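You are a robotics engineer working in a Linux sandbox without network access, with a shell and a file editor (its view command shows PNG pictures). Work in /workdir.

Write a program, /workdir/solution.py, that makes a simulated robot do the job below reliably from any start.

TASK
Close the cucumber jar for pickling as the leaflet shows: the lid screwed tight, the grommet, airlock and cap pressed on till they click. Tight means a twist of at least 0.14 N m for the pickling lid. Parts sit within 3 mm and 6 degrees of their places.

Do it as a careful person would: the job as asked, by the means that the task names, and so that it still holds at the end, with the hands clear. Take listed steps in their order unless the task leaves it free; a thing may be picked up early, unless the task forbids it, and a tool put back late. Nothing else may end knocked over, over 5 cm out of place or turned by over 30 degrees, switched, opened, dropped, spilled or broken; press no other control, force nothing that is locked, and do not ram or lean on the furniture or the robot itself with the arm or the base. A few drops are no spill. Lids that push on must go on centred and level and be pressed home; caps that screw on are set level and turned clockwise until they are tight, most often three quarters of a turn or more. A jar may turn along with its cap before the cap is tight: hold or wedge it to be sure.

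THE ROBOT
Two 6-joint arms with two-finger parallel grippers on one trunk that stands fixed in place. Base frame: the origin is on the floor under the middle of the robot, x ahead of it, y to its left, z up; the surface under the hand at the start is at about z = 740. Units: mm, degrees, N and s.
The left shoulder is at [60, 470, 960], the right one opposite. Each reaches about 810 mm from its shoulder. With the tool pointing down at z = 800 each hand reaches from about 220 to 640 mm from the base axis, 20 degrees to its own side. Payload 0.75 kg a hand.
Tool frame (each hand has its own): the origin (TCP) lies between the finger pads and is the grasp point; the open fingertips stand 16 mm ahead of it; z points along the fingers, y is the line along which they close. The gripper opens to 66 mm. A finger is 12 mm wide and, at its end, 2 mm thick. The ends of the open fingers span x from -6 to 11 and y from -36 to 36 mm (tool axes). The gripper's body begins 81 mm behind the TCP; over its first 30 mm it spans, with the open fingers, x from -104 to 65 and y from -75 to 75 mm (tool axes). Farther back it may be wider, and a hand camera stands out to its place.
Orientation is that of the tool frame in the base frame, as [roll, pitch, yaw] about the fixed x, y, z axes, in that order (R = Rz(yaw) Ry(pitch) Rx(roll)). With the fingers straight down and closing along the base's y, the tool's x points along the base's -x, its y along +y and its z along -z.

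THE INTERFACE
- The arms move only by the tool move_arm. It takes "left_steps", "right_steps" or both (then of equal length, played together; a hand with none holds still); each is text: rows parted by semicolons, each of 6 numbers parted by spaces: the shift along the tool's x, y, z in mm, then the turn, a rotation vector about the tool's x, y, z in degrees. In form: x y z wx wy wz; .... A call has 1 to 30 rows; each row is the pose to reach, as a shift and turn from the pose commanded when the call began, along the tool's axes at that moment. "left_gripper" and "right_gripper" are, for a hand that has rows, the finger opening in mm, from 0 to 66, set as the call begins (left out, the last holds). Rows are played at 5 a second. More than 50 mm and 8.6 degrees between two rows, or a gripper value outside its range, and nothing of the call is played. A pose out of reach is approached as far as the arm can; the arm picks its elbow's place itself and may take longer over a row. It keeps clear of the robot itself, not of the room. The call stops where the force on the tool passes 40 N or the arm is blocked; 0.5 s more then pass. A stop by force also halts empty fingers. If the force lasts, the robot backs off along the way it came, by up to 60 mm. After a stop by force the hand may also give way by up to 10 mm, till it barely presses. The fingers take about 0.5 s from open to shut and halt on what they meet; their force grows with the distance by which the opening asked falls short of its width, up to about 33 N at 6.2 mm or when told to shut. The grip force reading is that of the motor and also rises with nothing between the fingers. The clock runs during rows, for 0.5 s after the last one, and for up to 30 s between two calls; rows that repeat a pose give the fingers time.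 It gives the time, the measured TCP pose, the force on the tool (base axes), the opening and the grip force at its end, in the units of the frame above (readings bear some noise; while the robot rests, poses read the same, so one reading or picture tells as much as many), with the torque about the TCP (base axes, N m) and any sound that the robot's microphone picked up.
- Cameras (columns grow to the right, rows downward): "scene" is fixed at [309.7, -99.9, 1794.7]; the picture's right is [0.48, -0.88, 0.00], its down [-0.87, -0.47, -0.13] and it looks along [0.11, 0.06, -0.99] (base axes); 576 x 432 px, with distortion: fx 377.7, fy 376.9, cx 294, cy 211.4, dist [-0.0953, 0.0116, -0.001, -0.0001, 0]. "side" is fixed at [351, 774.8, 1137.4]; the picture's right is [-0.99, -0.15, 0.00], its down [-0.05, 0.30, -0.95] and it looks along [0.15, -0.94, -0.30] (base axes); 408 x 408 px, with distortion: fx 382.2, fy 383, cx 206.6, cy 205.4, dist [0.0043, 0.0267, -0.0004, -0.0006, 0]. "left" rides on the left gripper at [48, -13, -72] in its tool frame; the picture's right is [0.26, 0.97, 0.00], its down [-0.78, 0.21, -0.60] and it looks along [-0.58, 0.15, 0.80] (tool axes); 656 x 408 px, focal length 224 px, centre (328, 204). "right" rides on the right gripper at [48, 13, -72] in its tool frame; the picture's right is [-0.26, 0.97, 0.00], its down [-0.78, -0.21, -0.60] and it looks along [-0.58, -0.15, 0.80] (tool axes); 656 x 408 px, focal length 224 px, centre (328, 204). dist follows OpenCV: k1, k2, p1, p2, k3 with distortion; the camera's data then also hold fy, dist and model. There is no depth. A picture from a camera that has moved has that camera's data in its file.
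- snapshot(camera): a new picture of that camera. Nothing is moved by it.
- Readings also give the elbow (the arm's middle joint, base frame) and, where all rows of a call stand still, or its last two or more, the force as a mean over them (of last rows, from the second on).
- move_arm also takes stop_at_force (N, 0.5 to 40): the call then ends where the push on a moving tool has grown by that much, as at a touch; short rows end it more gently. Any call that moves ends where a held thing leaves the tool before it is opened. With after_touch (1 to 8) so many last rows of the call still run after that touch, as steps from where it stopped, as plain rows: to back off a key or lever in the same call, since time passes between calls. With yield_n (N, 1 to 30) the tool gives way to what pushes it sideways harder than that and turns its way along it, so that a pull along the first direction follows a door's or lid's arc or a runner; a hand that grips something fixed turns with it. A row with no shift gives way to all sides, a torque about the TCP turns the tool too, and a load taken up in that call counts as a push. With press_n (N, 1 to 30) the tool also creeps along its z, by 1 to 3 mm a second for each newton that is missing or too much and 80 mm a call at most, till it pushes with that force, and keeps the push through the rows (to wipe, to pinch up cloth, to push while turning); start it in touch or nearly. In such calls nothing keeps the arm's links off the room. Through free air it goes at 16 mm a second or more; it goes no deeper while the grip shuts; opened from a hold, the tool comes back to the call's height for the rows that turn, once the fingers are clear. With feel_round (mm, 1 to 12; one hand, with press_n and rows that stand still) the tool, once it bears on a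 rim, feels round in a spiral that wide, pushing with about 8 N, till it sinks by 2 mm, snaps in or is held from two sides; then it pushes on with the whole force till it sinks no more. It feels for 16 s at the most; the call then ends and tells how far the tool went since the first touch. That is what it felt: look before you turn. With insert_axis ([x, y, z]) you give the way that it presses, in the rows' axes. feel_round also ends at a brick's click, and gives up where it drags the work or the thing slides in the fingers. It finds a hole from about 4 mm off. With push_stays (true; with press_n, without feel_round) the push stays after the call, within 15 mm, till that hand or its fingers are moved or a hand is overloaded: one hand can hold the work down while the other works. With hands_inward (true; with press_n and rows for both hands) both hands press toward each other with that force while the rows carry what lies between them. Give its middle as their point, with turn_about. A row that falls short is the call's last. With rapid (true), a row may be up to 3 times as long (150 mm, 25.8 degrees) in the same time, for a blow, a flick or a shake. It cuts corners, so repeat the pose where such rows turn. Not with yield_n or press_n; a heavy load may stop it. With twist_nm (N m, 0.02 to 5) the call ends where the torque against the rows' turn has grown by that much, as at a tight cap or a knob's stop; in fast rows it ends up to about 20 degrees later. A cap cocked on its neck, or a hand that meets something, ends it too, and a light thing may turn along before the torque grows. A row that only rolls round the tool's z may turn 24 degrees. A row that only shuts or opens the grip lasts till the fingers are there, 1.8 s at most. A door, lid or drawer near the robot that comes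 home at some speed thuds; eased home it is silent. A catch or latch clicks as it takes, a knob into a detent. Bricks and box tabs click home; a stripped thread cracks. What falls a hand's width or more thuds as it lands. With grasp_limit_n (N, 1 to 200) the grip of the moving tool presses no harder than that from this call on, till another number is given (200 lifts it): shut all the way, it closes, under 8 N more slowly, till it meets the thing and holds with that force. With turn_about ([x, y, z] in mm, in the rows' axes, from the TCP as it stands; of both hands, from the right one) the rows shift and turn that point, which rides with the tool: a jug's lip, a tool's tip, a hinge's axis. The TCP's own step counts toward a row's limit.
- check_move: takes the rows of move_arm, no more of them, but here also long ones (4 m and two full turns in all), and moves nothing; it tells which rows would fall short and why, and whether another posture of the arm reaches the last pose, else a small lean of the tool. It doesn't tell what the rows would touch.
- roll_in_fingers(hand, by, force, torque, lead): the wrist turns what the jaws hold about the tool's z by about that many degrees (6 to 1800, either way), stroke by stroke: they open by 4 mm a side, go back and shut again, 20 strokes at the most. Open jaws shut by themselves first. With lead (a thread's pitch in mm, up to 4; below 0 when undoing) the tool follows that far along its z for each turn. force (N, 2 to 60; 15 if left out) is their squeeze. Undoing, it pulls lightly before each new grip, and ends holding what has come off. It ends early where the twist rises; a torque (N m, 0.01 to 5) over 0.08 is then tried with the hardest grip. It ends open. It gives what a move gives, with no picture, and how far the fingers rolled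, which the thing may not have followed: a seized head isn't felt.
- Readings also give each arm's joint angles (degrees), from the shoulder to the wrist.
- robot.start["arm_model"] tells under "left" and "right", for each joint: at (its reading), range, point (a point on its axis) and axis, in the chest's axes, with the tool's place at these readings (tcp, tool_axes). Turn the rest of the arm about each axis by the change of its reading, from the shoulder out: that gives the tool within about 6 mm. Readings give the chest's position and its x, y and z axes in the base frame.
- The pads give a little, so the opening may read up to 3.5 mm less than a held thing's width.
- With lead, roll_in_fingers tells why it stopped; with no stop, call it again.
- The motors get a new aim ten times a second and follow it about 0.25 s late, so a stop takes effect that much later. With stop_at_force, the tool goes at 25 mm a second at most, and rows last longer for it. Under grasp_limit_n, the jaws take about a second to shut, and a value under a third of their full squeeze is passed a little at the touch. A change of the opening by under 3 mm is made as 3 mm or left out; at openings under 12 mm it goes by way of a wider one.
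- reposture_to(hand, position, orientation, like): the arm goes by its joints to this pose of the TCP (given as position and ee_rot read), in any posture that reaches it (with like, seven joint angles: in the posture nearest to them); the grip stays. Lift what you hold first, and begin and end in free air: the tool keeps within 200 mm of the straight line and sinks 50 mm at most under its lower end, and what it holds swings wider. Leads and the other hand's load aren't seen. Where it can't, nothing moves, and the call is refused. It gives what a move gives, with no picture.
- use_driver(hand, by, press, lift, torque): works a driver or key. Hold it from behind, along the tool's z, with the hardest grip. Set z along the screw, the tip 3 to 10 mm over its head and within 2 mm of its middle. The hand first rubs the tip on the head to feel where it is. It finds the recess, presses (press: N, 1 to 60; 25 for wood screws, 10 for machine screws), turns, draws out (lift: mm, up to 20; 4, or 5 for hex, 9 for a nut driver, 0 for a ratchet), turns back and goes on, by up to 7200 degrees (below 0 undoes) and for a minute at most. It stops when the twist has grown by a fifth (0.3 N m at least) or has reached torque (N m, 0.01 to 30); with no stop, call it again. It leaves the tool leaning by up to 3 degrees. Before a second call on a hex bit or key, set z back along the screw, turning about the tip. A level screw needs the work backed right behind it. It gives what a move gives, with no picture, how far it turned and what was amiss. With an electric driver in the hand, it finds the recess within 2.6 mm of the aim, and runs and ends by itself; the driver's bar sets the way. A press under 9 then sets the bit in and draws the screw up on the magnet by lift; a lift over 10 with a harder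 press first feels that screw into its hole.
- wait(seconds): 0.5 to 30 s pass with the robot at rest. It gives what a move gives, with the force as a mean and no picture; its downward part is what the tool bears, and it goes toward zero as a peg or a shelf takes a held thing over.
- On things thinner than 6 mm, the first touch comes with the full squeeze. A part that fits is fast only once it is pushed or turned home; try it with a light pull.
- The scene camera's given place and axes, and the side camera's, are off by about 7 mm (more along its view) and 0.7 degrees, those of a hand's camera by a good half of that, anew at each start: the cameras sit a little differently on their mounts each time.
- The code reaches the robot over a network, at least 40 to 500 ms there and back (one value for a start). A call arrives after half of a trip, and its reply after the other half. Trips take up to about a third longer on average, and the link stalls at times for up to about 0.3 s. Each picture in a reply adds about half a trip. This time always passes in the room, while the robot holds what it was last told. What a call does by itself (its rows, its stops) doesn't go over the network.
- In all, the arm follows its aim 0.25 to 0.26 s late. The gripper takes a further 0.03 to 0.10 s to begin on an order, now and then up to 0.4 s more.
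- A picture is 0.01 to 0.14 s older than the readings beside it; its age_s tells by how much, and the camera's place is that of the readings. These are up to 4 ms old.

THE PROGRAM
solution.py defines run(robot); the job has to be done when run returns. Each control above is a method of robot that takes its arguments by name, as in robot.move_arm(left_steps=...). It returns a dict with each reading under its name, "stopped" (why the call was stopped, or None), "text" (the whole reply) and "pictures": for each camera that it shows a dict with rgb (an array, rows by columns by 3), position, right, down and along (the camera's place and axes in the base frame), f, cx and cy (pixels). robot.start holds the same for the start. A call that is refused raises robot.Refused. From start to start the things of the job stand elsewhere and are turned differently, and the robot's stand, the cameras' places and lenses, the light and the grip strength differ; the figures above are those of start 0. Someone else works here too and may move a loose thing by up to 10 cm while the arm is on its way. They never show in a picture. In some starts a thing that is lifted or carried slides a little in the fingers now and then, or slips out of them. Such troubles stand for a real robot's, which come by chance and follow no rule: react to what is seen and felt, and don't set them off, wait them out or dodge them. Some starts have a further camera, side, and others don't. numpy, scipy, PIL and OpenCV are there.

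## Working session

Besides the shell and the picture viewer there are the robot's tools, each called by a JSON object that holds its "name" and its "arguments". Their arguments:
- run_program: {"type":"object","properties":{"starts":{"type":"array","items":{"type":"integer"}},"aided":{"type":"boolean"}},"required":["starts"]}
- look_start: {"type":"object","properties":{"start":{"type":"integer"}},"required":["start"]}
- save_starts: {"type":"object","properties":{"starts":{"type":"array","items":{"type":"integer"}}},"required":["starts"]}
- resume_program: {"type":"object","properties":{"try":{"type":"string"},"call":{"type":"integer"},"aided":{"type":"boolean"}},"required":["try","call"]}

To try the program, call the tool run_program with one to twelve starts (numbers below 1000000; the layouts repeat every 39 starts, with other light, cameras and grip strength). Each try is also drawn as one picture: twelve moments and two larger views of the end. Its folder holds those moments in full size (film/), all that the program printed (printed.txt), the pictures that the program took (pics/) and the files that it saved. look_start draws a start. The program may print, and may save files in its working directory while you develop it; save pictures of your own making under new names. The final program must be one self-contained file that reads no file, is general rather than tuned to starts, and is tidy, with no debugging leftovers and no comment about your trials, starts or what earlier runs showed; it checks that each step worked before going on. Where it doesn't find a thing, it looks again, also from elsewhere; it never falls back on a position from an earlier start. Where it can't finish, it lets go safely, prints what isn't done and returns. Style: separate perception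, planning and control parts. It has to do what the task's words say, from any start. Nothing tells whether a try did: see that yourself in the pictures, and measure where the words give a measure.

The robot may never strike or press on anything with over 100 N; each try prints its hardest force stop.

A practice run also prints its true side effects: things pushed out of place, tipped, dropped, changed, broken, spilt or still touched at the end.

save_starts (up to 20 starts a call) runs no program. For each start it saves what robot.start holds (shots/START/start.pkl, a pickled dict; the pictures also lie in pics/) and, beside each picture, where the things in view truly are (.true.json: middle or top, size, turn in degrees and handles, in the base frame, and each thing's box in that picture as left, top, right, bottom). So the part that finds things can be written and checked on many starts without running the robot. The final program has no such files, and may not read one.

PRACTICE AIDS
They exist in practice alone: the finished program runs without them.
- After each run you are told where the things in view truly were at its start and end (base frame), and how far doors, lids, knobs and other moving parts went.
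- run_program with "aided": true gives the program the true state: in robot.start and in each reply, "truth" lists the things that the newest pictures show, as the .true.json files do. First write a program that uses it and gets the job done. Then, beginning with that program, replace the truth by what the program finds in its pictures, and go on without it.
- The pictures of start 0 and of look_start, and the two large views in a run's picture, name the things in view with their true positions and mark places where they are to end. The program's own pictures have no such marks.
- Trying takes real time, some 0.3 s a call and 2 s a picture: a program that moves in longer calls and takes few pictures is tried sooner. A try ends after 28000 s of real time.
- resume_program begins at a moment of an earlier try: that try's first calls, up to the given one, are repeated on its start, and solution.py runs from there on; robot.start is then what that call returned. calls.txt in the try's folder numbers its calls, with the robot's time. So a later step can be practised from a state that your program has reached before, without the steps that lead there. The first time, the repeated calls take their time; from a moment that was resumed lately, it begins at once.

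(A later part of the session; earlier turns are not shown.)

```bash
cd /workdir && cat dev/src/30_planning.py
```

```text
# =============================================================================================
# Planning: grasps, clearances and routes
# =============================================================================================

@dataclass(frozen=True)
class Grip:
    """Where a part is taken: the radius and middle height of that zone, and how hard."""
    radius: float
    height: float
    floor: float = 0.0         # the fingertips stay above this height of the part
    force: float = 0.0
    margin: float = 0.0        # gap between each open finger and the part

    @property
    def opening(self):
        return 2 * (self.radius + self.margin)


# The usual grip of each part comes first; further ones are for tight places.
GRIPS = {PRESS: [Grip(6.7, 28, 17, 25, 6)],
         WEIGHT: [Grip(14.7, 26, 16, 30, 4)],
         LID: [Grip(20.5, 28, 20, 60, 7)],
         GROMMET: [Grip(12.9, 13.5, 9.8, 2.5, 6)],
         AIRLOCK: [Grip(16.5, 70, 50, 30, 8), Grip(16.5, 70, 50, 30, 3.5),
                   Grip(16.5, 82, 62, 30, 3.5), Grip(16.5, 52, 36, 30, 3.5)],
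         FLOAT: [Grip(11.5, 35, 30, 10, 4)],
         CAP: [Grip(20.0, 8, 3, 10, 6)]}
# Where the fingertips bear on the parts that are pressed home.
TOUCHES = {GROMMET: Grip(7.5, GROMMET.height), AIRLOCK: Grip(14.5, AIRLOCK.height),
           CAP: Grip(3.0, CAP.height)}
FINGERTIP_X, FINGERTIP_Z = 2.5, 18.0
WIDE_OPEN = 66.0
HOVER = 55.0
CLEARANCE = 6.0
RELAY_COST = 4.0
TILTS = np.r_[np.arange(-48.0, 49, 6), np.arange(54.0, 127, 9), np.arange(-126.0, -53, 9)]
HEADING_STEP = 5.0
HEADINGS = np.arange(0.0, 360, HEADING_STEP)

# Balls (x, y, z, radius) that cover a finger, y outward from its pad, and the rest of the hand.
FINGER_BALLS = np.array([[0, 1.5, 16, 2], [6, 1.5, 16, 2], [-3, 3.5, 4, 4], [8, 3.5, 4, 4],
                         [-6, 6.5, -9, 6.5], [8, 6.5, -9, 6.5], [-8, 12, -25, 11],
                         [10, 12, -25, 11], [0, 18, -45, 22], [0, 22, -68, 24]])
HAND_BALLS = np.array([[0, -52, -100, 27], [0, -18, -100, 27], [0, 18, -100, 27],
                       [0, 52, -100, 27], [0, 0, -140, 40], [0, 0, -195, 40], [54, 0, -82, 28],
                       [40, 0, -115, 25], [-48, 0, -128, 30], [-78, -10, -128, 32],
                       [-78, 10, -128, 32]])
# Balls along the forearm: the share of the way from the wrist to the elbow, and the radius.
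FOREARM_BALLS = np.array([[0.15, 34], [0.3, 30], [0.5, 30], [0.7, 34]])
STAND_FRONT, STAND_TOP, ARM_BASE_RADIUS, ARM_BASE_TOP = 178.0, 838.0, 75.0, 1010.0
LEAFLET_HEIGHT, LEAFLET_DEPTH, LEAFLET_LEAN = 268.0, 200.0, np.radians(28.0)
FIELD_MARGIN = 80


@cache
def nearness_field(shape):
    """FIELD_MARGIN less the distance from the part, over radius and height in half mm."""
    size = 2 * int(shape.height + 2 * FIELD_MARGIN), 2 * int(shape.radius + FIELD_MARGIN)
    outside = np.ones(size, np.uint8)
    corners = 2 * (np.array(shape.profile) + [0, FIELD_MARGIN])
    cv2.fillPoly(outside, [np.round(corners).astype(np.int32)], 0)
    return np.maximum(FIELD_MARGIN - cv2.distanceTransform(outside, cv2.DIST_L2, 5) / 2, 0)


def distance_to(thing, points):
    offset = points - thing.foot
    height = offset @ thing.axis
    radius = np.sqrt(np.maximum(np.sum(offset**2, axis=-1) - height**2, 0))
    cells = 2 * np.stack([radius, height + FIELD_MARGIN], axis=-1)
    return FIELD_MARGIN - sample(nearness_field(thing.shape), cells)


def distance_to_leaflet(leaflet, points):
    axes = np.column_stack([leaflet.away, np.cross(UP, leaflet.away), UP])
    depth, across, height = np.moveaxis((points - leaflet.foot) @ axes, -1, 0)
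    return np.maximum.reduce([height * np.sin(LEAFLET_LEAN) - depth * np.cos(LEAFLET_LEAN),
                              height - LEAFLET_HEIGHT, np.abs(across) - leaflet.half_width,
                              depth - LEAFLET_DEPTH])


def distance_to_fixtures(points):
    """The distance from the robot's own stand, from the table's far corners and from its back."""
    x, y, z = np.moveaxis(points, -1, 0)
    return np.minimum.reduce([
        np.hypot(np.maximum(x - STAND_FRONT, 0), np.maximum(z - STAND_TOP, 0)),
        np.maximum(np.hypot(x - 60, np.abs(y) - 470) - ARM_BASE_RADIUS, z - ARM_BASE_TOP),
        np.maximum.reduce([740 - x, 380 - np.abs(y), z - 960]), 860 - x])


def tilted_axis(tilt):
    """A part's axis in the tool frame when the fingers lean by tilt against it."""
    return -about(1, tilt)[:, 2]


def held_pose(shape, grip, tilt):
    """The part in the tool frame when it is gripped with this tilt."""
    axis = tilted_axis(tilt)
    room = grip.height - grip.floor - 5 * abs(axis[0])
    depth = np.clip(room / -axis[2], 2.5, 10) if abs(tilt) < 50 else min(grip.radius, 9)
    return Thing(shape, np.array([FINGERTIP_X, 0, FINGERTIP_Z - depth]) - grip.height * axis, axis)


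def pressed_pose(shape, tilt):
    """The part in the tool frame when the fingertips touch its top with this tilt."""
    axis = tilted_axis(tilt)
    tips = FINGER_EDGES[1:3] * [1, 0, 1]
    shares = np.exp(-tips @ axis)
    return Thing(shape, shares @ tips / shares.sum() - shape.height * axis, axis)


@dataclass(frozen=True)
class Stance:
    """A way to have a part at the fingers: arm, grip, the part in the tool frame, heading."""
    side: str
    grip: Grip
    held: Thing
    heading: float = 0.0
    cost: float = np.inf

    @property
    def pinch(self):
        """The point of the tool that lies on the part's axis, between the fingers."""
        return self.held.at(self.grip.height)

    def tool(self, thing):
        axes = frame_along(thing.axis) @ about(2, self.heading) @ frame_along(self.held.axis).T
        return thing.foot - axes @ self.held.foot, axes

    def charged(self, cost):
        return replace(self, cost=self.cost + cost)


def costs_of(stances):
    return np.array([stance.cost for stance in stances])


def awkwardness(q):
    """A cost of postures that grows near the limits, the stretched arm and the straight wrist."""
    spare = np.minimum.reduce([np.min(q - JOINT_MIN, axis=-1), np.min(JOINT_MAX - q, axis=-1),
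                               q[..., 2] - 17, q[..., 4] - 7])
    cost = ((q[..., 3] / 70)**2 + (q[..., 5] / 110)**2 + (np.maximum(50 - q[..., 2], 0) / 20)**2
            + (np.maximum(35 - q[..., 4], 0) / 18)**2 + 3 * np.maximum(7 - spare, 0))
    return np.where(spare > 0.5, cost, np.inf)


def tightness(gap):
    """A cost of narrow gaps."""
    cost = 4 / np.maximum(gap - 4, 1) + 5 * np.maximum(CLEARANCE - gap, 0)
    return np.where(gap > 0.5, cost, np.inf)


class Planner:
    """Finds stances, ways to bring a part to the jar, routes and places to look from."""

    def __init__(self, world):
        self.world, self.rig = world, world.rig

    def clearance(self, side, q, opening, load=None, close=(), things=None):
        """The least gap between arm, hand or load and the room at each set of joint angles.

        The fingers may come nearer to the table and to the shapes in close than to the rest.
        """
        elbow, wrist, tcp, axes = self.rig.chain(side, q)
        fingers = both_fingers(FINGER_BALLS[:, :3], opening).reshape(-1, 3)
        carried = load.hull(10).reshape(-1, 3) if load else np.zeros((0, 3))
        local = np.vstack([fingers, HAND_BALLS[:, :3], carried])
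        forearm = wrist[:, None] + FOREARM_BALLS[:, :1] * (elbow - wrist)[:, None]
        points = np.concatenate([tcp[:, None] + local @ np.swapaxes(axes, 1, 2), forearm], axis=1)
        radii = np.r_[FINGER_BALLS[:, 3], FINGER_BALLS[:, 3], HAND_BALLS[:, 3],
                      np.zeros(len(carried)), FOREARM_BALLS[:, 1]]
        grace = 5.5 * (np.arange(len(radii)) < len(fingers))
        gaps = [points[..., 2] - TABLE_Z + grace, distance_to_fixtures(points)]
        if self.world.leaflet:
            gaps.append(distance_to_leaflet(self.world.leaflet, points))
        for thing in self.world.others() if things is None else things:
            gaps.append(distance_to(thing, points) + grace * (thing.shape in close))
        return np.min(np.minimum.reduce(gaps) - radii, axis=1)

    def joints(self, stance, thing, rise=0.0):
        tcp, axes = stance.tool(thing)
        return self.rig.joints(stance.side, tcp + np.multiply.outer(rise, UP), axes)

    def heading_costs(self, stance, thing, rise):
        """For each heading, the cost of coming straight down on the thing from rise above it."""
        stance = replace(stance, heading=HEADINGS)
        levels = [self.joints(stance, thing, share * rise) for share in (0, 0.25, 0.6, 1)]
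        costs = np.max([awkwardness(q) for q in levels], axis=0)
        costs[np.any(np.abs(levels[0] - levels[-1]) > 40, axis=1)] = np.inf
        usable = np.isfinite(costs)
        if usable.any():
            things = self.world.others(thing.shape) + [thing]
            close = [thing.shape] + (self.world.stack if thing.foot[2] > TABLE_Z + 100 else [])
            gaps = self.clearance(stance.side, np.vstack([q[usable] for q in levels]),
                                  stance.grip.opening, None, close, things)
            costs[usable] += tightness(gaps.reshape(len(levels), -1).min(axis=0))
        return costs

    def headed(self, stance, thing, rise=HOVER):
        """The stance with its best heading on the thing; its cost is infinite if it has none."""
        costs = self.heading_costs(stance, thing, rise)
        return replace(stance, heading=HEADINGS[np.argmin(costs)], cost=costs.min())

    def stances(self, thing, grips, rise=HOVER):
        """The best stance on the thing for each arm, grip and tilt."""
        lean = angle_between(thing.axis, UP)
        stances = []
        for side, grip, tilt in product(SIDES, grips, TILTS):
            stance = Stance(side, grip, held_pose(thing.shape, grip, tilt))
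            slant = abs(abs(tilt) - lean)
            if slant <= (95 if thing.shape is AIRLOCK else 50):
                stance = self.headed(stance, thing, rise)
            stances.append(stance.charged((slant / 30)**2 + (grip is not grips[0])))
        return stances

    def pressing(self, thing, side):
        """The stance to press on a part's top with the fingertips, of this arm if it suits."""
        stances = [self.headed(Stance(arm, TOUCHES[thing.shape], pressed_pose(thing.shape, tilt)),
                               thing, 40).charged((tilt / 12)**2 + 3 * (arm != side))
                   for arm, tilt in product(SIDES, TILTS[np.abs(TILTS) < 50])]
        if not np.isfinite(costs_of(stances).min()):
            raise Trouble(f"neither arm can press on the {thing.shape.name}")
        return stances[np.argmin(costs_of(stances))]

    def stroke(self, lid, side):
        """The stance to begin a clockwise stroke on the lid with, and the angle that it allows."""
        grip, options = GRIPS[LID][0], []
        for arm, tilt in product(SIDES, TILTS[np.abs(TILTS) < 50]):
            stance = Stance(arm, grip, held_pose(LID, grip, tilt), HEADINGS)
            costs, q = self.heading_costs(stance, lid, 25), self.joints(stance, lid)
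            smooth = np.abs(q - np.roll(q, 1, axis=0)).max(axis=1) < 2.5 * HEADING_STEP
            smooth &= np.roll(costs, 1) < 9
            for start in np.flatnonzero(costs < 9):
                steps = np.argmin(np.r_[smooth[start - np.arange(int(160 / HEADING_STEP))], False])
                span = steps * HEADING_STEP
                if span >= 30:
                    mean = costs[start - np.arange(steps + 1)].mean()
                    cost = 300 / span + (tilt / 20)**2 + 0.5 * mean + (arm != side)
                    options.append((replace(stance, heading=HEADINGS[start], cost=cost), span))
        if not options:
            raise Trouble("neither arm can turn the lid")
        return min(options, key=lambda option: option[0].cost)

    def free_spots(self, shape, count):
        """Places on the table, spread out and clear of everything, to set a part down at."""
        grid = np.array(list(product(np.arange(330.0, 580, 20), np.arange(-300.0, 301, 20))))
        room = np.min([np.linalg.norm(grid - thing.middle[:2], axis=1)
                       - (70 if thing.shape in (JAR, AIRLOCK) else thing.shape.radius + 10)
                       for thing in self.world.others(shape)], axis=0)
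        leaflet = self.world.leaflet
        if leaflet:
            room = np.minimum(room, (leaflet.foot[:2] - grid) @ leaflet.away[:2] - 10)
        room -= max(shape.radius, shape.height / 2)
        merit = np.minimum(room, 40) - 0.15 * np.linalg.norm(grid - [330, 0], axis=1)
        merit[room < 8] = -np.inf
        spots = []
        while len(spots) < count and np.isfinite(merit.max()):
            spots.append(grid[np.argmax(merit)])
            merit[np.linalg.norm(grid - spots[-1], axis=1) < 55] = -np.inf
        return spots

    def rests(self, shape, lying=False):
        """Poses in which a part can be left on the table to be taken again in another way."""
        axes = [] if shape is AIRLOCK else [UP]
        if shape is AIRLOCK or lying:
            axes += level_axes(6, lying_lean(shape))
        spots = self.free_spots(shape, 8 if len(axes) == 1 else 4)
        return [resting(shape, spot, axis) for spot, axis in product(spots, axes)]

    def cheapest_way(self, thing, goal, rise, grips):
        """The cost of bringing a part to its goal, the first stance, and where that leg ends."""
        picks, finish = self.stances(thing, grips), costs_of(self.stances(goal, grips, rise))
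        direct = costs_of(picks) + finish
        if direct.min() < RELAY_COST + 2 * finish.min():
            return direct.min(), picks[np.argmin(direct)], goal
        rests = self.rests(thing.shape, lying=thing.axis[2] < -0.5)
        table = np.array([finish] + [costs_of(self.stances(rest, grips)) for rest in rests])
        onward = np.r_[0.0, np.full(len(rests), np.inf)]
        for _ in range(2):
            best = np.min(table + onward[:, None], axis=0)
            onward[1:] = RELAY_COST + np.min(table[1:] + best, axis=1)
        total = costs_of(picks) + table + onward[:, None]
        rest, pick = np.unravel_index(np.argmin(total), total.shape)
        return total.min(), picks[pick], ([goal] + rests)[rest]

    def first_leg(self, thing, goal, rise):
        """The stance to take a part with and where to bring it: the goal, or a rest on the way."""
        grips = GRIPS[thing.shape]
        cost, stance, end = self.cheapest_way(thing, goal, rise, grips[:1])
        if cost > 20 and len(grips) > 1:
            cost, stance, end = self.cheapest_way(thing, goal, rise, grips)
        if not np.isfinite(cost):
            raise Trouble(f"no grasp brings the {thing.shape.name} to the jar")
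        return stance, end

    def route(self, side, start, end, opening, load=None):
        """Joint angles to pass through on a clear way from start to end."""
        def raised(q):
            vias = [q + [0, -lift, fold, 0, (lift - fold) * np.cos(np.radians(q[3])), 0]
                    for lift in (9, 20, 34) for fold in (0, lift, 2 * lift)]
            for via in vias:
                via[4] = np.clip(via[4], 15, 118)
            return [q] + [via for via in vias if np.isfinite(awkwardness(via))]

        if not np.isfinite(end).all():
            raise Trouble("a pose is out of reach")
        ends = self.clearance(side, np.array([start, end]), opening, load)
        paths = [np.array([start, a, b, end]) for a, b in product(raised(start), raised(end))]
        paths.sort(key=lambda path: np.abs(np.diff(path, axis=0)).max(axis=1).sum())
        best, best_spare = None, -12.0
        for path in paths:
            q = np.vstack([np.linspace(a, b, int(np.abs(b - a).max() / 2) + 2)
                           for a, b in zip(path, path[1:])])
            tcp = self.rig.tool(side, q)[0]
            wanted = [gap - 2 + 0.15 * np.linalg.norm(tcp - tcp[i], axis=1)
                      for gap, i in zip(ends, (0, -1))]
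            gaps = self.clearance(side, q, opening, load)
            spare = np.min(gaps - np.minimum(np.minimum(*wanted), 24))
            if spare >= 0:
                return list(path[1:])
            if spare > best_spare and gaps.min() > min(ends.min() - 1, 3):
                best, best_spare = list(path[1:]), spare
        if best is None:
            raise Trouble("there is no clear way for the arm")
        return best

    def over(self, point, surcharges):
        """An arm and its joint angles with the hand at a point in free air, looking down."""
        heading, tilt = np.array(list(product(HEADINGS, np.arange(-12.0, 61, 12)))).T
        options = []
        for side, surcharge in surcharges.items():
            q = self.rig.joints(side, point, hand_axes(heading, tilt))
            costs = awkwardness(q) + (tilt / 30)**2 + surcharge
            usable = np.isfinite(costs)
            if usable.any():
                costs[usable] += tightness(self.clearance(side, q[usable], WIDE_OPEN) - 8)
            options.append((costs.min(), side, q[np.argmin(costs)]))
        cost, side, q = min(options, key=lambda option: option[0])
        if not np.isfinite(cost):
            raise Trouble("neither hand gets over that place")
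        return side, q

    def outlook(self, view, q, target, opening, load=None, slant=35.0):
        """Joint angles near q from which a hand's camera sees the target, at most at this slant.

        The view is any of that camera; it tells the lens and what the fingers and load hide.
        """
        side, view = view.camera, copy(view)
        view.q, view.opening = q, opening
        tcp, axes = self.rig.tool(side, q)
        free = self.rig.aim(view).free_of([load.carried(tcp, axes)] if load else [])
        free = cv2.erode(free, np.ones((9, 9)), borderValue=0)
        shape = target.shape
        marks = target.points(shape.radius, shape.height * np.array([[0.75], [1]]),
                              np.arange(0, 6.2, 0.4)).reshape(-1, 3)
        across = np.arange(-150.0, 151, 20 if slant < 20 else 25)
        places = tcp + np.array(list(product(across, across, (0.0, 30.0, 70.0))))
        options, costs = [], []
        for swing, nod in product((0, -25, 25), (0, 13, 26, -13)):
            turned = about(2, swing) @ axes @ about(1, nod)
            seen = sample(free, view.project(tcp + (marks - places[:, None]) @ turned @ axes.T))
            rays = places + turned @ self.rig.mount(side)[0] - target.at(shape.height)
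            options.append(self.rig.joints(side, places, turned))
            costs.append(np.linalg.norm(places - tcp, axis=1) / 250 + abs(swing) / 120
                         + abs(nod) / 80 + 3 * np.maximum(0.85 - seen.mean(axis=1), 0)
                         + np.maximum(angle_between(rays, UP) - slant, 0) / 30)
        options, costs = np.vstack(options), np.concatenate(costs)
        costs += 0.05 * awkwardness(options) + (np.abs(options - q).max(axis=1) > 50)
        best = [i for i in np.argsort(costs)[:600] if np.isfinite(costs[i])]
        gaps = self.clearance(side, np.vstack([q, options[best]]), opening, load)
        clear = options[best][gaps[1:] > min(gaps[0] - 1, 18)]
        return clear[0] if len(clear) else q
```

```bash
cd /workdir && cat dev/src/20_perception.py
```

```text
# =============================================================================================
# Perception: pictures, outlines and the calibration of the arms
# =============================================================================================

# Edges of a finger in the tool frame, y counted outward from its pad, and a hull round it.
FINGER_EDGES = np.array([[16.02, 16.65, -20.0], [7.99, 0.66, 18.51], [-2.04, 0.26, 17.51],
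                         [-23.34, 5.92, -45.0]])
FINGER_HULL = np.vstack([FINGER_EDGES, [[18, 20, -24], [20, 34, -28], [22, 44, -45], [22, 6, -50],
                                        [-24, 6, -75], [0, 60, -60]]])
TABLE_GRID = np.stack(np.meshgrid(np.arange(160.0, 780, 4), np.arange(-620.0, 540, 4), [0.0]),
                      axis=-1).reshape(-1, 3)


def gauss_newton(errors, start, mean, stiffness, scale, rounds=2):
    """Robust least squares with a Gaussian prior; errors(x) has one row per measurement."""
    x = np.array(start, float)
    for _ in range(rounds):
        error = errors(x)
        slope = np.stack([errors(x + 1e-3 * step) - error for step in np.eye(len(x))], -1) * 1e3
        weight = 1 / np.sqrt(1 + np.sum(error**2, axis=1, keepdims=True) / scale**2)
        slope = (slope * weight[..., None]).reshape(-1, len(x))
        information = slope.T @ slope
        x -= np.linalg.solve(information + stiffness,
                             slope.T @ (error * weight).ravel() + stiffness @ (x - mean))
    return x, information


def hand_camera(side):
    """The nominal place and axes of a hand's camera in its tool frame."""
    s = SIDES[side]
    along = unit(np.array([-0.5767, -0.1528 * s, 0.8025]))
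    down = unit(np.cross(along, [-0.256 * s, 0.9667, 0.0]))
    return np.array([48.2, 12.8 * s, -72.1]), np.column_stack([np.cross(down, along), down, along])


def both_fingers(points, opening):
    points = points + [0.0, opening / 2, 0.0]
    return np.stack([points, points * [1, -1, 1]])


def sample(image, pixels):
    grid = pixels.reshape(-1, pixels.shape[-2], 2).astype(np.float32)
    parts = [cv2.remap(image, part, None, cv2.INTER_LINEAR, borderMode=cv2.BORDER_CONSTANT)
             for part in np.array_split(grid, len(grid) // 30000 + 1)]
    return np.concatenate(parts).reshape(pixels.shape[:-1] + image.shape[2:])


class View:
    """A picture and where it was taken from; Rig.aim puts in the calibrated pose."""

    def __init__(self, camera, picture, opening=None):
        self.camera, self.opening = camera, opening
        self.image = cv2.GaussianBlur(picture["rgb"].astype(np.float32), (0, 0), 0.6)
        given = np.column_stack([picture["right"], picture["down"], picture["along"]])
        self.given_axes = self.axes = Rotation.from_matrix(given).as_matrix()
        self.given_place = self.place = np.array(picture["position"], float)
        self.given_focal = self.focal = np.array([picture["f"], picture.get("fy", picture["f"])])
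        self.centre = np.array([picture["cx"], picture["cy"]]) - 0.5
        self.distortion = picture.get("dist")
        self.wood, self.free, self.cache = None, None, {}
        if camera in SIDES:
            place, axes = hand_camera(camera)
            tool = self.given_axes @ axes.T
            self.q = arm_joints(camera, self.given_place - tool @ place, tool)

    def project(self, points):
        local = (points - self.place) @ self.axes
        flat = np.clip(local[..., :2] / np.maximum(local[..., 2:], 1.0), -20, 20)
        if self.distortion is not None:
            squared = np.minimum(np.sum(flat**2, axis=-1, keepdims=True), 1.5)
            flat = flat * (1 + self.distortion[0] * squared + self.distortion[1] * squared**2)
        return flat * self.focal + self.centre

    def pixel_size(self, point):
        return max((point - self.place) @ self.axes[:, 2], 20.0) / self.focal[0]

    def tones(self):
        red, green, blue = cv2.split(np.log(self.image + 12))
        return np.dstack([red - green, blue - green, green])

    def likeness(self, colour):
        """For each pixel, how well it fits a range of colour, from 0 to 1."""
        if colour not in self.cache:
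            if "tones" not in self.cache:
                self.cache["tones"] = self.tones() - self.wood
            low, high = np.float32(colour)
            tones = self.cache["tones"]
            excess = (tones - np.clip(tones, low, high)) / np.float32([0.04, 0.05, 0.12])
            self.cache[colour] = np.exp(-0.5 * np.einsum("ijk,ijk->ij", excess, excess))
        return self.cache[colour]

    def paint(self, mask, points):
        """Blanks the convex outline of some points in a mask."""
        if np.min((points - self.place) @ self.axes[:, 2]) > 1:
            hull = cv2.convexHull(np.round(self.project(points)).astype(np.int32))
            cv2.fillConvexPoly(mask, hull, 0)

    def free_of(self, things):
        """The mask of what neither the fingers nor these things hide."""
        mask = self.free.copy()
        for thing in things:
            rings = thing.hull(24)
            for pair in zip(rings, rings[1:]):
                self.paint(mask, np.vstack(pair))
        return cv2.erode(mask, np.ones((5, 5)), borderValue=0)

    def edges(self, points, tangents, reach):
        """The edge nearest to each point, within reach pixels: its pixel, normal and strength."""
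        pixels = self.project(points)
        along = unit(self.project(points + 0.5 * tangents) - pixels)
        normals = along[:, ::-1] * [1, -1]
        offsets = np.arange(-reach - 1, reach + 1.01, 0.5)
        line = pixels[:, None] + normals[:, None] * offsets[:, None]
        colours = sum(sample(self.image, line + k * along[:, None]) for k in (-1, 0, 1)) / 3
        slope = np.linalg.norm(colours[:, 2:] - colours[:, :-2], axis=2)
        before, here, after, offsets = slope[:, :-2], slope[:, 1:-1], slope[:, 2:], offsets[2:-2]
        peaks = (here >= before) & (here >= after) & (here > 3)
        best = np.argmax(peaks * here * np.exp(-0.5 * (offsets / reach)**2), axis=1)
        before, here, after = (a[np.arange(len(best)), best] for a in (before, here, after))
        finer = np.clip(0.25 * (before - after) / np.minimum(before - 2 * here + after, -1e-6), -.3, .3)
        found = pixels + normals * (offsets[best] + finer)[:, None]
        return found, normals, peaks.any(axis=1) * np.minimum(here / 15, 1)


def wood_tone(views):
    """The table's colour as one camera shows it; other colours are judged against it."""
    tones = np.vstack([view.tones()[::4, ::4].reshape(-1, 3) for view in views])
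    woody = (np.abs(tones[:, 0] - 0.4) < 0.26) & (np.abs(tones[:, 1] + 0.55) < 0.3)
    return np.median(tones[woody], axis=0)


def outline(thing, eye, spacing):
    """Points and tangents of the edges that show from the eye, and which of them are contours."""
    shape = thing.shape
    local = (eye - thing.foot) @ frame_along(thing.axis)
    distance, facing = np.hypot(local[0], local[1]), np.arctan2(local[1], local[0])
    corners = np.array(shape.profile, float)
    runs = np.roll(corners, -1, axis=0) - corners
    normals = unit(runs[:, ::-1] * [1, -1])
    rows = []

    def circle(radius):
        return np.linspace(0, 2 * np.pi, int(np.clip(2 * np.pi * radius / spacing, 16, 90)), False)

    for i, (radius, height) in enumerate(corners):
        if radius > 0 and not shape.clear:
            angle = circle(radius)
            first, second = (n[0] * (distance * np.cos(angle) - radius) + n[1] * (local[2] - height)
                             > 0 for n in (normals[i - 1], normals[i]))
            shows = first | second if runs[i] @ normals[i - 1] < 0 else first & second
            rows += [(radius, height, a, 0, 0, c) for a, c in zip(angle[shows], (first ^ second)[shows])]
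        if normals[i, 0] > 0.3:
            cosine = (radius - normals[i, 1] / normals[i, 0] * (local[2] - height)) / max(distance, 1e-6)
            count = int(min(np.linalg.norm(runs[i]) / spacing, 30)) if abs(cosine) < 1 else 0
            rows += [(*(corners[i] + runs[i] * (k + 0.5) / count), sign * np.arccos(cosine), *runs[i], 1)
                     for k in range(count) for sign in (-1, 1)]
    for radius, height in shape.rings:
        rows += [(radius, height, a, 0, 0, 1) for a in circle(radius)]
    radius, height, angle, outward, upward, contour = np.array(rows, float).T
    angle = angle + facing
    points = thing.points(radius, height, angle)
    onward = thing.points(radius + 1e-3 * outward, height + 1e-3 * upward,
                          angle + 1e-3 * ((outward == 0) & (upward == 0)))
    shows = np.ones(len(points), bool) if shape.clear else ~hides(thing, points, eye)
    return points[shows], unit(onward - points)[shows], contour[shows] > 0


def hides(thing, points, eye):
    """Whether the thing itself lies between each of its points and the eye."""
    shape = thing.shape
    section = np.zeros((int(shape.height * 4) + 9, int(shape.radius * 4) + 9), np.float32)
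    cv2.fillPoly(section, [np.round(np.array(shape.profile) * 4 + [0, 4]).astype(np.int32)], 1)
    steps = np.arange(1, np.hypot(shape.height, 2 * shape.radius), 1.2)[:, None]
    rays = (points - thing.foot)[:, None] + unit(eye - points)[:, None] * steps
    height = rays @ thing.axis
    radius = np.sqrt(np.maximum(np.sum(rays**2, axis=-1) - height**2, 0))
    inside = sample(cv2.erode(section, np.ones((3, 3))), np.stack([radius, height + 1], -1) * 4)
    return inside.max(axis=1) > 0.5


def skin(thing):
    """Points spread evenly just inside the part's surface."""
    corners = np.array(thing.shape.profile, float)
    area = np.linalg.norm(np.diff(corners, axis=0), axis=1) * (corners[1:, 0] + corners[:-1, 0])
    share = np.r_[0, np.cumsum(area + 1e-6)] / area.sum()
    where = (np.arange(40) + 0.5) / 40
    radius, height = (np.interp(where, share, column) for column in corners.T)
    return thing.points(0.85 * radius, height, 2.4 * np.arange(40))


def surround(thing):
    """A level ring of points a little outside the part."""
    hull = thing.hull().reshape(-1, 3) - thing.middle
    angle = np.linspace(0, 2 * np.pi, 20, endpoint=False)
    ways = np.column_stack([np.cos(angle), np.sin(angle), 0 * angle])
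    support = hull[np.argmax(hull @ ways.T, axis=0)] * [1, 1, 0]
    return thing.middle + support + ways * (7 + 0.3 * np.ptp(hull[:, 2]))


def table_scores(view, thing, shifts):
    """How well the part, shifted over the table, fits the colours of a view; NaN where unseen."""
    def mean(points, *colours):
        pixels = view.project(points + shifts[:, None])
        free = sample(view.free, pixels)
        total = np.where(free.mean(axis=1) > 0.6, free.sum(axis=1), np.nan)
        return [np.sum(free * sample(view.likeness(c), pixels), axis=1) / total for c in colours]

    inside, = mean(skin(thing), thing.shape.colour)
    alike, wood = mean(surround(thing), thing.shape.colour, WOOD_COLOUR)
    return inside * np.minimum(wood / 0.45, 1) - alike


def search_table(views, poses, taken=()):
    """Shifts these poses of a part from the origin all over the table, judging them by colour.

    Gives the best pose and its mean score in the views.
    """
    start, shape = poses[0], poses[0].shape
    votes, voters = np.zeros((2, len(TABLE_GRID)))
    for view in views:
        pixels = view.project(start.middle + TABLE_GRID)[:, None]
        width = int(shape.radius / view.pixel_size(np.array([400, 0, TABLE_Z]))) // 2 * 2 + 3
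        patches = cv2.blur(view.likeness(shape.colour), (min(width, 31),) * 2)
        near_wood = cv2.blur(view.likeness(WOOD_COLOUR), (min(4 * width, 99),) * 2) > 0.15
        votes += sample(patches * near_wood * view.free, pixels)[:, 0]
        voters += sample(view.free, pixels)[:, 0]
    hopeful = votes > 0.25 * voters + 0.03 * len(views)
    for other in taken:
        hopeful &= np.linalg.norm((TABLE_GRID - other.middle)[:, :2], axis=1) > other.shape.radius
    shifts = TABLE_GRID[hopeful]
    best = (None, 0.0)
    for thing in poses if len(shifts) else ():
        scores = np.array([table_scores(view, thing, shifts) for view in views])
        scores = np.nansum(scores, axis=0) / (np.isfinite(scores).sum(axis=0) + 0.1 * len(views))
        if scores.max() > best[1]:
            best = (thing.moved(shifts[np.argmax(scores)]), scores.max())
    return best


@dataclass(frozen=True)
class Fit:
    """A part's pose as one view shows it."""
    thing: Thing
    support: float             # share of the visible contour that lies on an edge
    visible: float             # share of the contour that is in sight
    colour: float              # share of the visible body that has the part's colour
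    information: np.ndarray    # of the middle's place, from the edges alone

    @property
    def good(self):
        return self.support > 0.55 and self.visible > 0.3 and self.colour > 0.3


def displaced(points, middle, moves):
    """Points shifted and turned about a middle, by one move (mm, degrees) or each of many."""
    turns = np.swapaxes(turn(moves[..., 3:]), -1, -2)
    return middle + moves[..., None, :3] + (points - middle) @ turns


def fit_outline(view, guess, spread, cover=()):
    """Fits a part's outline to a view; each row of spread is one likely error of the guess."""
    free = view.free_of(cover)
    pixel = view.pixel_size(guess.middle)
    colour = view.likeness(guess.shape.colour)

    def posed(x):
        move = x @ spread
        foot, tip = displaced(np.array([guess.foot, guess.at(1.0)]), guess.middle, move)
        return Thing(guess.shape, foot, tip - foot)

    def in_sight(points):
        return sample(free, view.project(points)[None])[0] > 0.9

    def merits(thing, moves, reach):
        points, tangents, contour = outline(thing, view.place, max(3 * pixel, 2))
        points, tangents = points[contour], tangents[contour]
        across = unit(view.project(points + tangents) - view.project(points))[:, ::-1] * [reach, -reach]
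        pixels = view.project(displaced(points, thing.middle, moves))
        contrast = np.linalg.norm(sample(view.image, pixels + across) - sample(view.image, pixels - across), axis=-1)
        merit = np.minimum(contrast / (10 + 8 * reach), 1)
        if not guess.shape.clear:
            merit += np.abs(sample(colour, pixels + across) - sample(colour, pixels - across))
        body = view.project(displaced(skin(thing), thing.middle, moves))
        seen, body_seen = sample(free, pixels), sample(free, body)
        return (np.sum(seen * merit, axis=1) / (seen.sum(axis=1) + 5)
                + min(reach / 3, 1) * np.sum(body_seen * sample(colour, body), axis=1) / (body_seen.sum(axis=1) + 5))

    x, random = np.zeros(len(spread)), np.random.default_rng(0)
    doubt = np.linalg.norm(spread[:, :3], axis=1).max() / pixel
    breadth = 1.5
    for reach in [r for r in (12, 6, 3, 1.5) if r < 0.7 * doubt] + [0.8, 0.8]:
        steps = random.normal(size=(300, len(x))) * np.linspace(0, 1, 300)[:, None]**0.5 * breadth
        merit = merits(posed(x), steps @ spread, reach) - 0.005 * np.sum((x + steps)**2, axis=1)
        x, breadth = x + steps[np.argsort(merit)[-3:]].mean(axis=0), min(0.6 * breadth, 2 * reach / doubt)

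    for reach in (1, 1) if guess.shape.clear else (2.5, 1.5, 1.5):
        thing = posed(x)
        points, tangents, contour = outline(thing, view.place, 2.5 * pixel)
        sight = in_sight(points)
        found, normals, strength = view.edges(points, tangents, reach)
        weight = sight * strength * np.where(contour, 1, 0.5)
        weight *= 3 / np.sqrt(max(weight.sum() / 25, 1))

        def errors(move):
            miss = view.project(displaced(points, thing.middle, move)) - found
            return (weight * np.sum(miss * normals, axis=1))[:, None]

        step, _ = gauss_newton(lambda d: errors(d @ spread), 0 * x, -x, np.eye(len(x)), 0.3 * reach * weight.max() + 1e-6)
        x = x + step
    _, information = gauss_newton(errors, step @ spread, 0, np.eye(6), 0.5 * weight.max() + 1e-6, 1)
    close = np.abs(errors(step @ spread)[:, 0]) < 0.9 * weight
    body = view.project(skin(posed(x)))[None]
    return Fit(posed(x), np.sum(close * contour * np.minimum(2 * strength, 1)) / max(np.sum(sight & contour), 8),
               np.mean(sight[contour]), np.sum(sample(colour * free, body)) / max(np.sum(sample(free, body)), 3),
               information[:3, :3])


def spread_of(level=0.0, height=0.0, lean=0.0, heading=0.0):
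    """Likely errors of a pose in the room, in mm and degrees."""
    rows = np.diag([level, level, height, lean, lean, heading]).astype(float)
    return rows[rows.any(axis=1)]


@dataclass
class Sighting:
    """Where a camera saw a landmark, in the camera's own frame."""
    view: View
    landmark: int
    point: np.ndarray
    root: np.ndarray           # turns an error of the point into units of its scatter


class Rig:
    """What is known of the errors of the arms and cameras, refined by every sighting.

    Each camera has 16 values: 6 joint offsets, the shift of its arm's base, the shift and turn
    on its mount, and the error of its focal length in percent.
    """
    HAND_DOUBT = np.array([0.8, 0.35, 0.35, 2.5, 2.5, 2.5, 6, 6, 4, 3.3, 3.3, 3.3, .3, .3, .3, .4])
    FIXED_DOUBT = np.array([1e-3] * 9 + [9, 9, 9, 0.7, 0.7, 0.7, 0.5])

    def __init__(self):
        self.forget()

    def forget(self):
        doubts = {"left": self.HAND_DOUBT, "right": self.HAND_DOUBT, "scene": self.FIXED_DOUBT}
        self.values = {camera: np.zeros(16) for camera in doubts}
        self.priors = {camera: (np.zeros(16), np.diag(doubt**-2.0)) for camera, doubt in doubts.items()}
        self.wood, self.landmarks, self.sightings = {}, [], []

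    def chain(self, side, q):
        """The true elbow, wrist, TCP and tool axes at these readings."""
        *points, axes = arm_chain(side, q + self.values[side][:6])
        return *(point + self.values[side][6:9] for point in points), axes

    def tool(self, side, q):
        return self.chain(side, q)[2:]

    def joints(self, side, tcp, axes):
        """The readings at which the tool truly has this pose."""
        return arm_joints(side, tcp - self.values[side][6:9], axes) - self.values[side][:6]

    def mount(self, side, values=None):
        values = self.values[side] if values is None else values
        place, axes = hand_camera(side)
        return place + values[9:12], turn(values[12:15]) @ axes

    def camera_poses(self, views, values):
        camera = views[0].camera
        if camera not in SIDES:
            return (np.array([view.given_place for view in views]) + values[9:12],
                    turn(values[12:15]) @ np.array([view.given_axes for view in views]))
        _, _, tcp, tool = arm_chain(camera, np.array([view.q for view in views]) + values[:6])
        place, axes = self.mount(camera, values)
        return tcp + values[6:9] + tool @ place, tool @ axes

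    def aim(self, view):
        """Gives a view its calibrated pose, its reference colour and the mask of the fingers."""
        values = self.values[view.camera]
        (view.place,), (view.axes,) = self.camera_poses([view], values)
        view.focal = view.given_focal * (1 + values[15] / 100)
        view.wood = self.wood[view.camera]
        view.free = np.ones(view.image.shape[:2], np.float32)
        if view.camera in SIDES:
            tcp, axes = self.tool(view.camera, view.q)
            for hull in both_fingers(FINGER_HULL, view.opening):
                view.paint(view.free, tcp + hull @ axes.T)
        return view

    def learn_mount(self, views):
        """Finds how a hand's camera sits on its mount from the edges of the open fingers."""
        side, view = views[0].camera, copy(views[0])
        view.image = np.mean([v.image for v in views], axis=0)
        runs = np.diff(FINGER_EDGES, axis=0)
        picks = [(i, t) for i, line in enumerate(((.1, .93, 20), (.25, .75, 8), (.06, .9, 26)))
                 for t in np.linspace(*line)]
        points = both_fingers(np.array([FINGER_EDGES[i] + t * runs[i] for i, t in picks]), view.opening)
        tangents = both_fingers(unit(runs[[i for i, _ in picks]]), 0)
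        points, tangents = points.reshape(-1, 3), tangents.reshape(-1, 3)

        def pixels(values):
            view.place, view.axes = self.mount(side, values)
            view.focal = view.given_focal * (1 + values[15] / 100)
            return view.project(points)

        values = np.zeros(16)
        outward = unit(pixels(values) - view.project(points + tangents))[:, ::-1] * [-1, 1]
        outward *= np.repeat([2.5, -2.5], len(picks))[:, None]
        shifts = np.stack(np.meshgrid(*[np.arange(-11.0, 12)] * 2, np.arange(-10.5, 11, 1.5)), -1).reshape(-1, 1, 3)
        light, trial = np.log(view.image.max(axis=2) + 20), view.project(points - shifts)
        steps = sample(light, trial + outward) - sample(light, trial - outward)
        values[9:12] = shifts[np.argmax(np.abs(steps.mean(axis=1))), 0]
        mean, stiffness = self.priors[side]
        for reach in (5, 3, 2, 2):
            pixels(values)
            found, normals, strength = view.edges(points, tangents, reach)
            values, information = gauss_newton(
                lambda x: (1.5 * strength * np.sum((pixels(x) - found) * normals, axis=1))[:, None],
                values, mean, stiffness, reach / 3)
        self.values[side], self.priors[side] = values, (values, stiffness + information)

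    def add_landmark(self, point):
        self.landmarks.append(np.array(point, float))
        return len(self.landmarks) - 1

    def add_sighting(self, view, landmark, thing, information=None):
        ray = thing.middle - view.place
        pixel = view.pixel_size(thing.middle)
        along = np.outer(unit(ray), unit(ray))
        depth = 0.5 + 0.4 * pixel * np.linalg.norm(ray) / thing.shape.radius
        if information is None:
            scatter = (2 + pixel)**2 * np.eye(3) + (0.2 * np.linalg.norm(ray))**2 * along
        else:
            scatter = np.linalg.inv(information + 1e-4 * np.eye(3)) + (0.2 + 0.2 * pixel)**2 * np.eye(3) + depth**2 * along
        root = np.linalg.cholesky(np.linalg.inv(view.axes.T @ scatter @ view.axes)).T
        point = ray @ view.axes * np.r_[view.focal / view.given_focal, 1]
        self.sightings.append(Sighting(view, landmark, point, root))

    def adjust(self, scales=(2.5,)):
        """Refits the errors and the landmarks to all sightings; returns each one's misfit."""
        cameras = list(self.values)
        groups = [[s for s in self.sightings if s.view.camera == camera] for camera in cameras]
        heights = np.array(self.landmarks)[:, 2]
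        size = 16 * len(cameras)

        def errors(x):
            marks, rows = np.column_stack([x[size:].reshape(-1, 2), heights]), []
            for group, values in zip(groups, x[:size].reshape(-1, 16)):
                if group:
                    places, axes = self.camera_poses([s.view for s in group], values)
                    local = np.einsum("ni,nij->nj", marks[[s.landmark for s in group]] - places, axes)
                    local[:, :2] *= 1 + values[15] / 100
                    rows.append(np.einsum("nij,nj->ni", [s.root for s in group], local - [s.point for s in group]))
            return np.vstack(rows)

        marks = np.array(self.landmarks)[:, :2].ravel()
        x = np.concatenate([*self.values.values(), marks])
        mean = np.concatenate([*(self.priors[camera][0] for camera in cameras), marks])
        stiffness = block_diag(*(self.priors[camera][1] for camera in cameras), 1e-4 * np.eye(len(marks)))
        for scale in scales:
            x, _ = gauss_newton(errors, x, mean, stiffness, scale)
        self.values = dict(zip(cameras, x[:size].reshape(-1, 16)))
        self.landmarks = list(np.column_stack([x[size:].reshape(-1, 2), heights]))
        return np.linalg.norm(errors(x), axis=1)
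```

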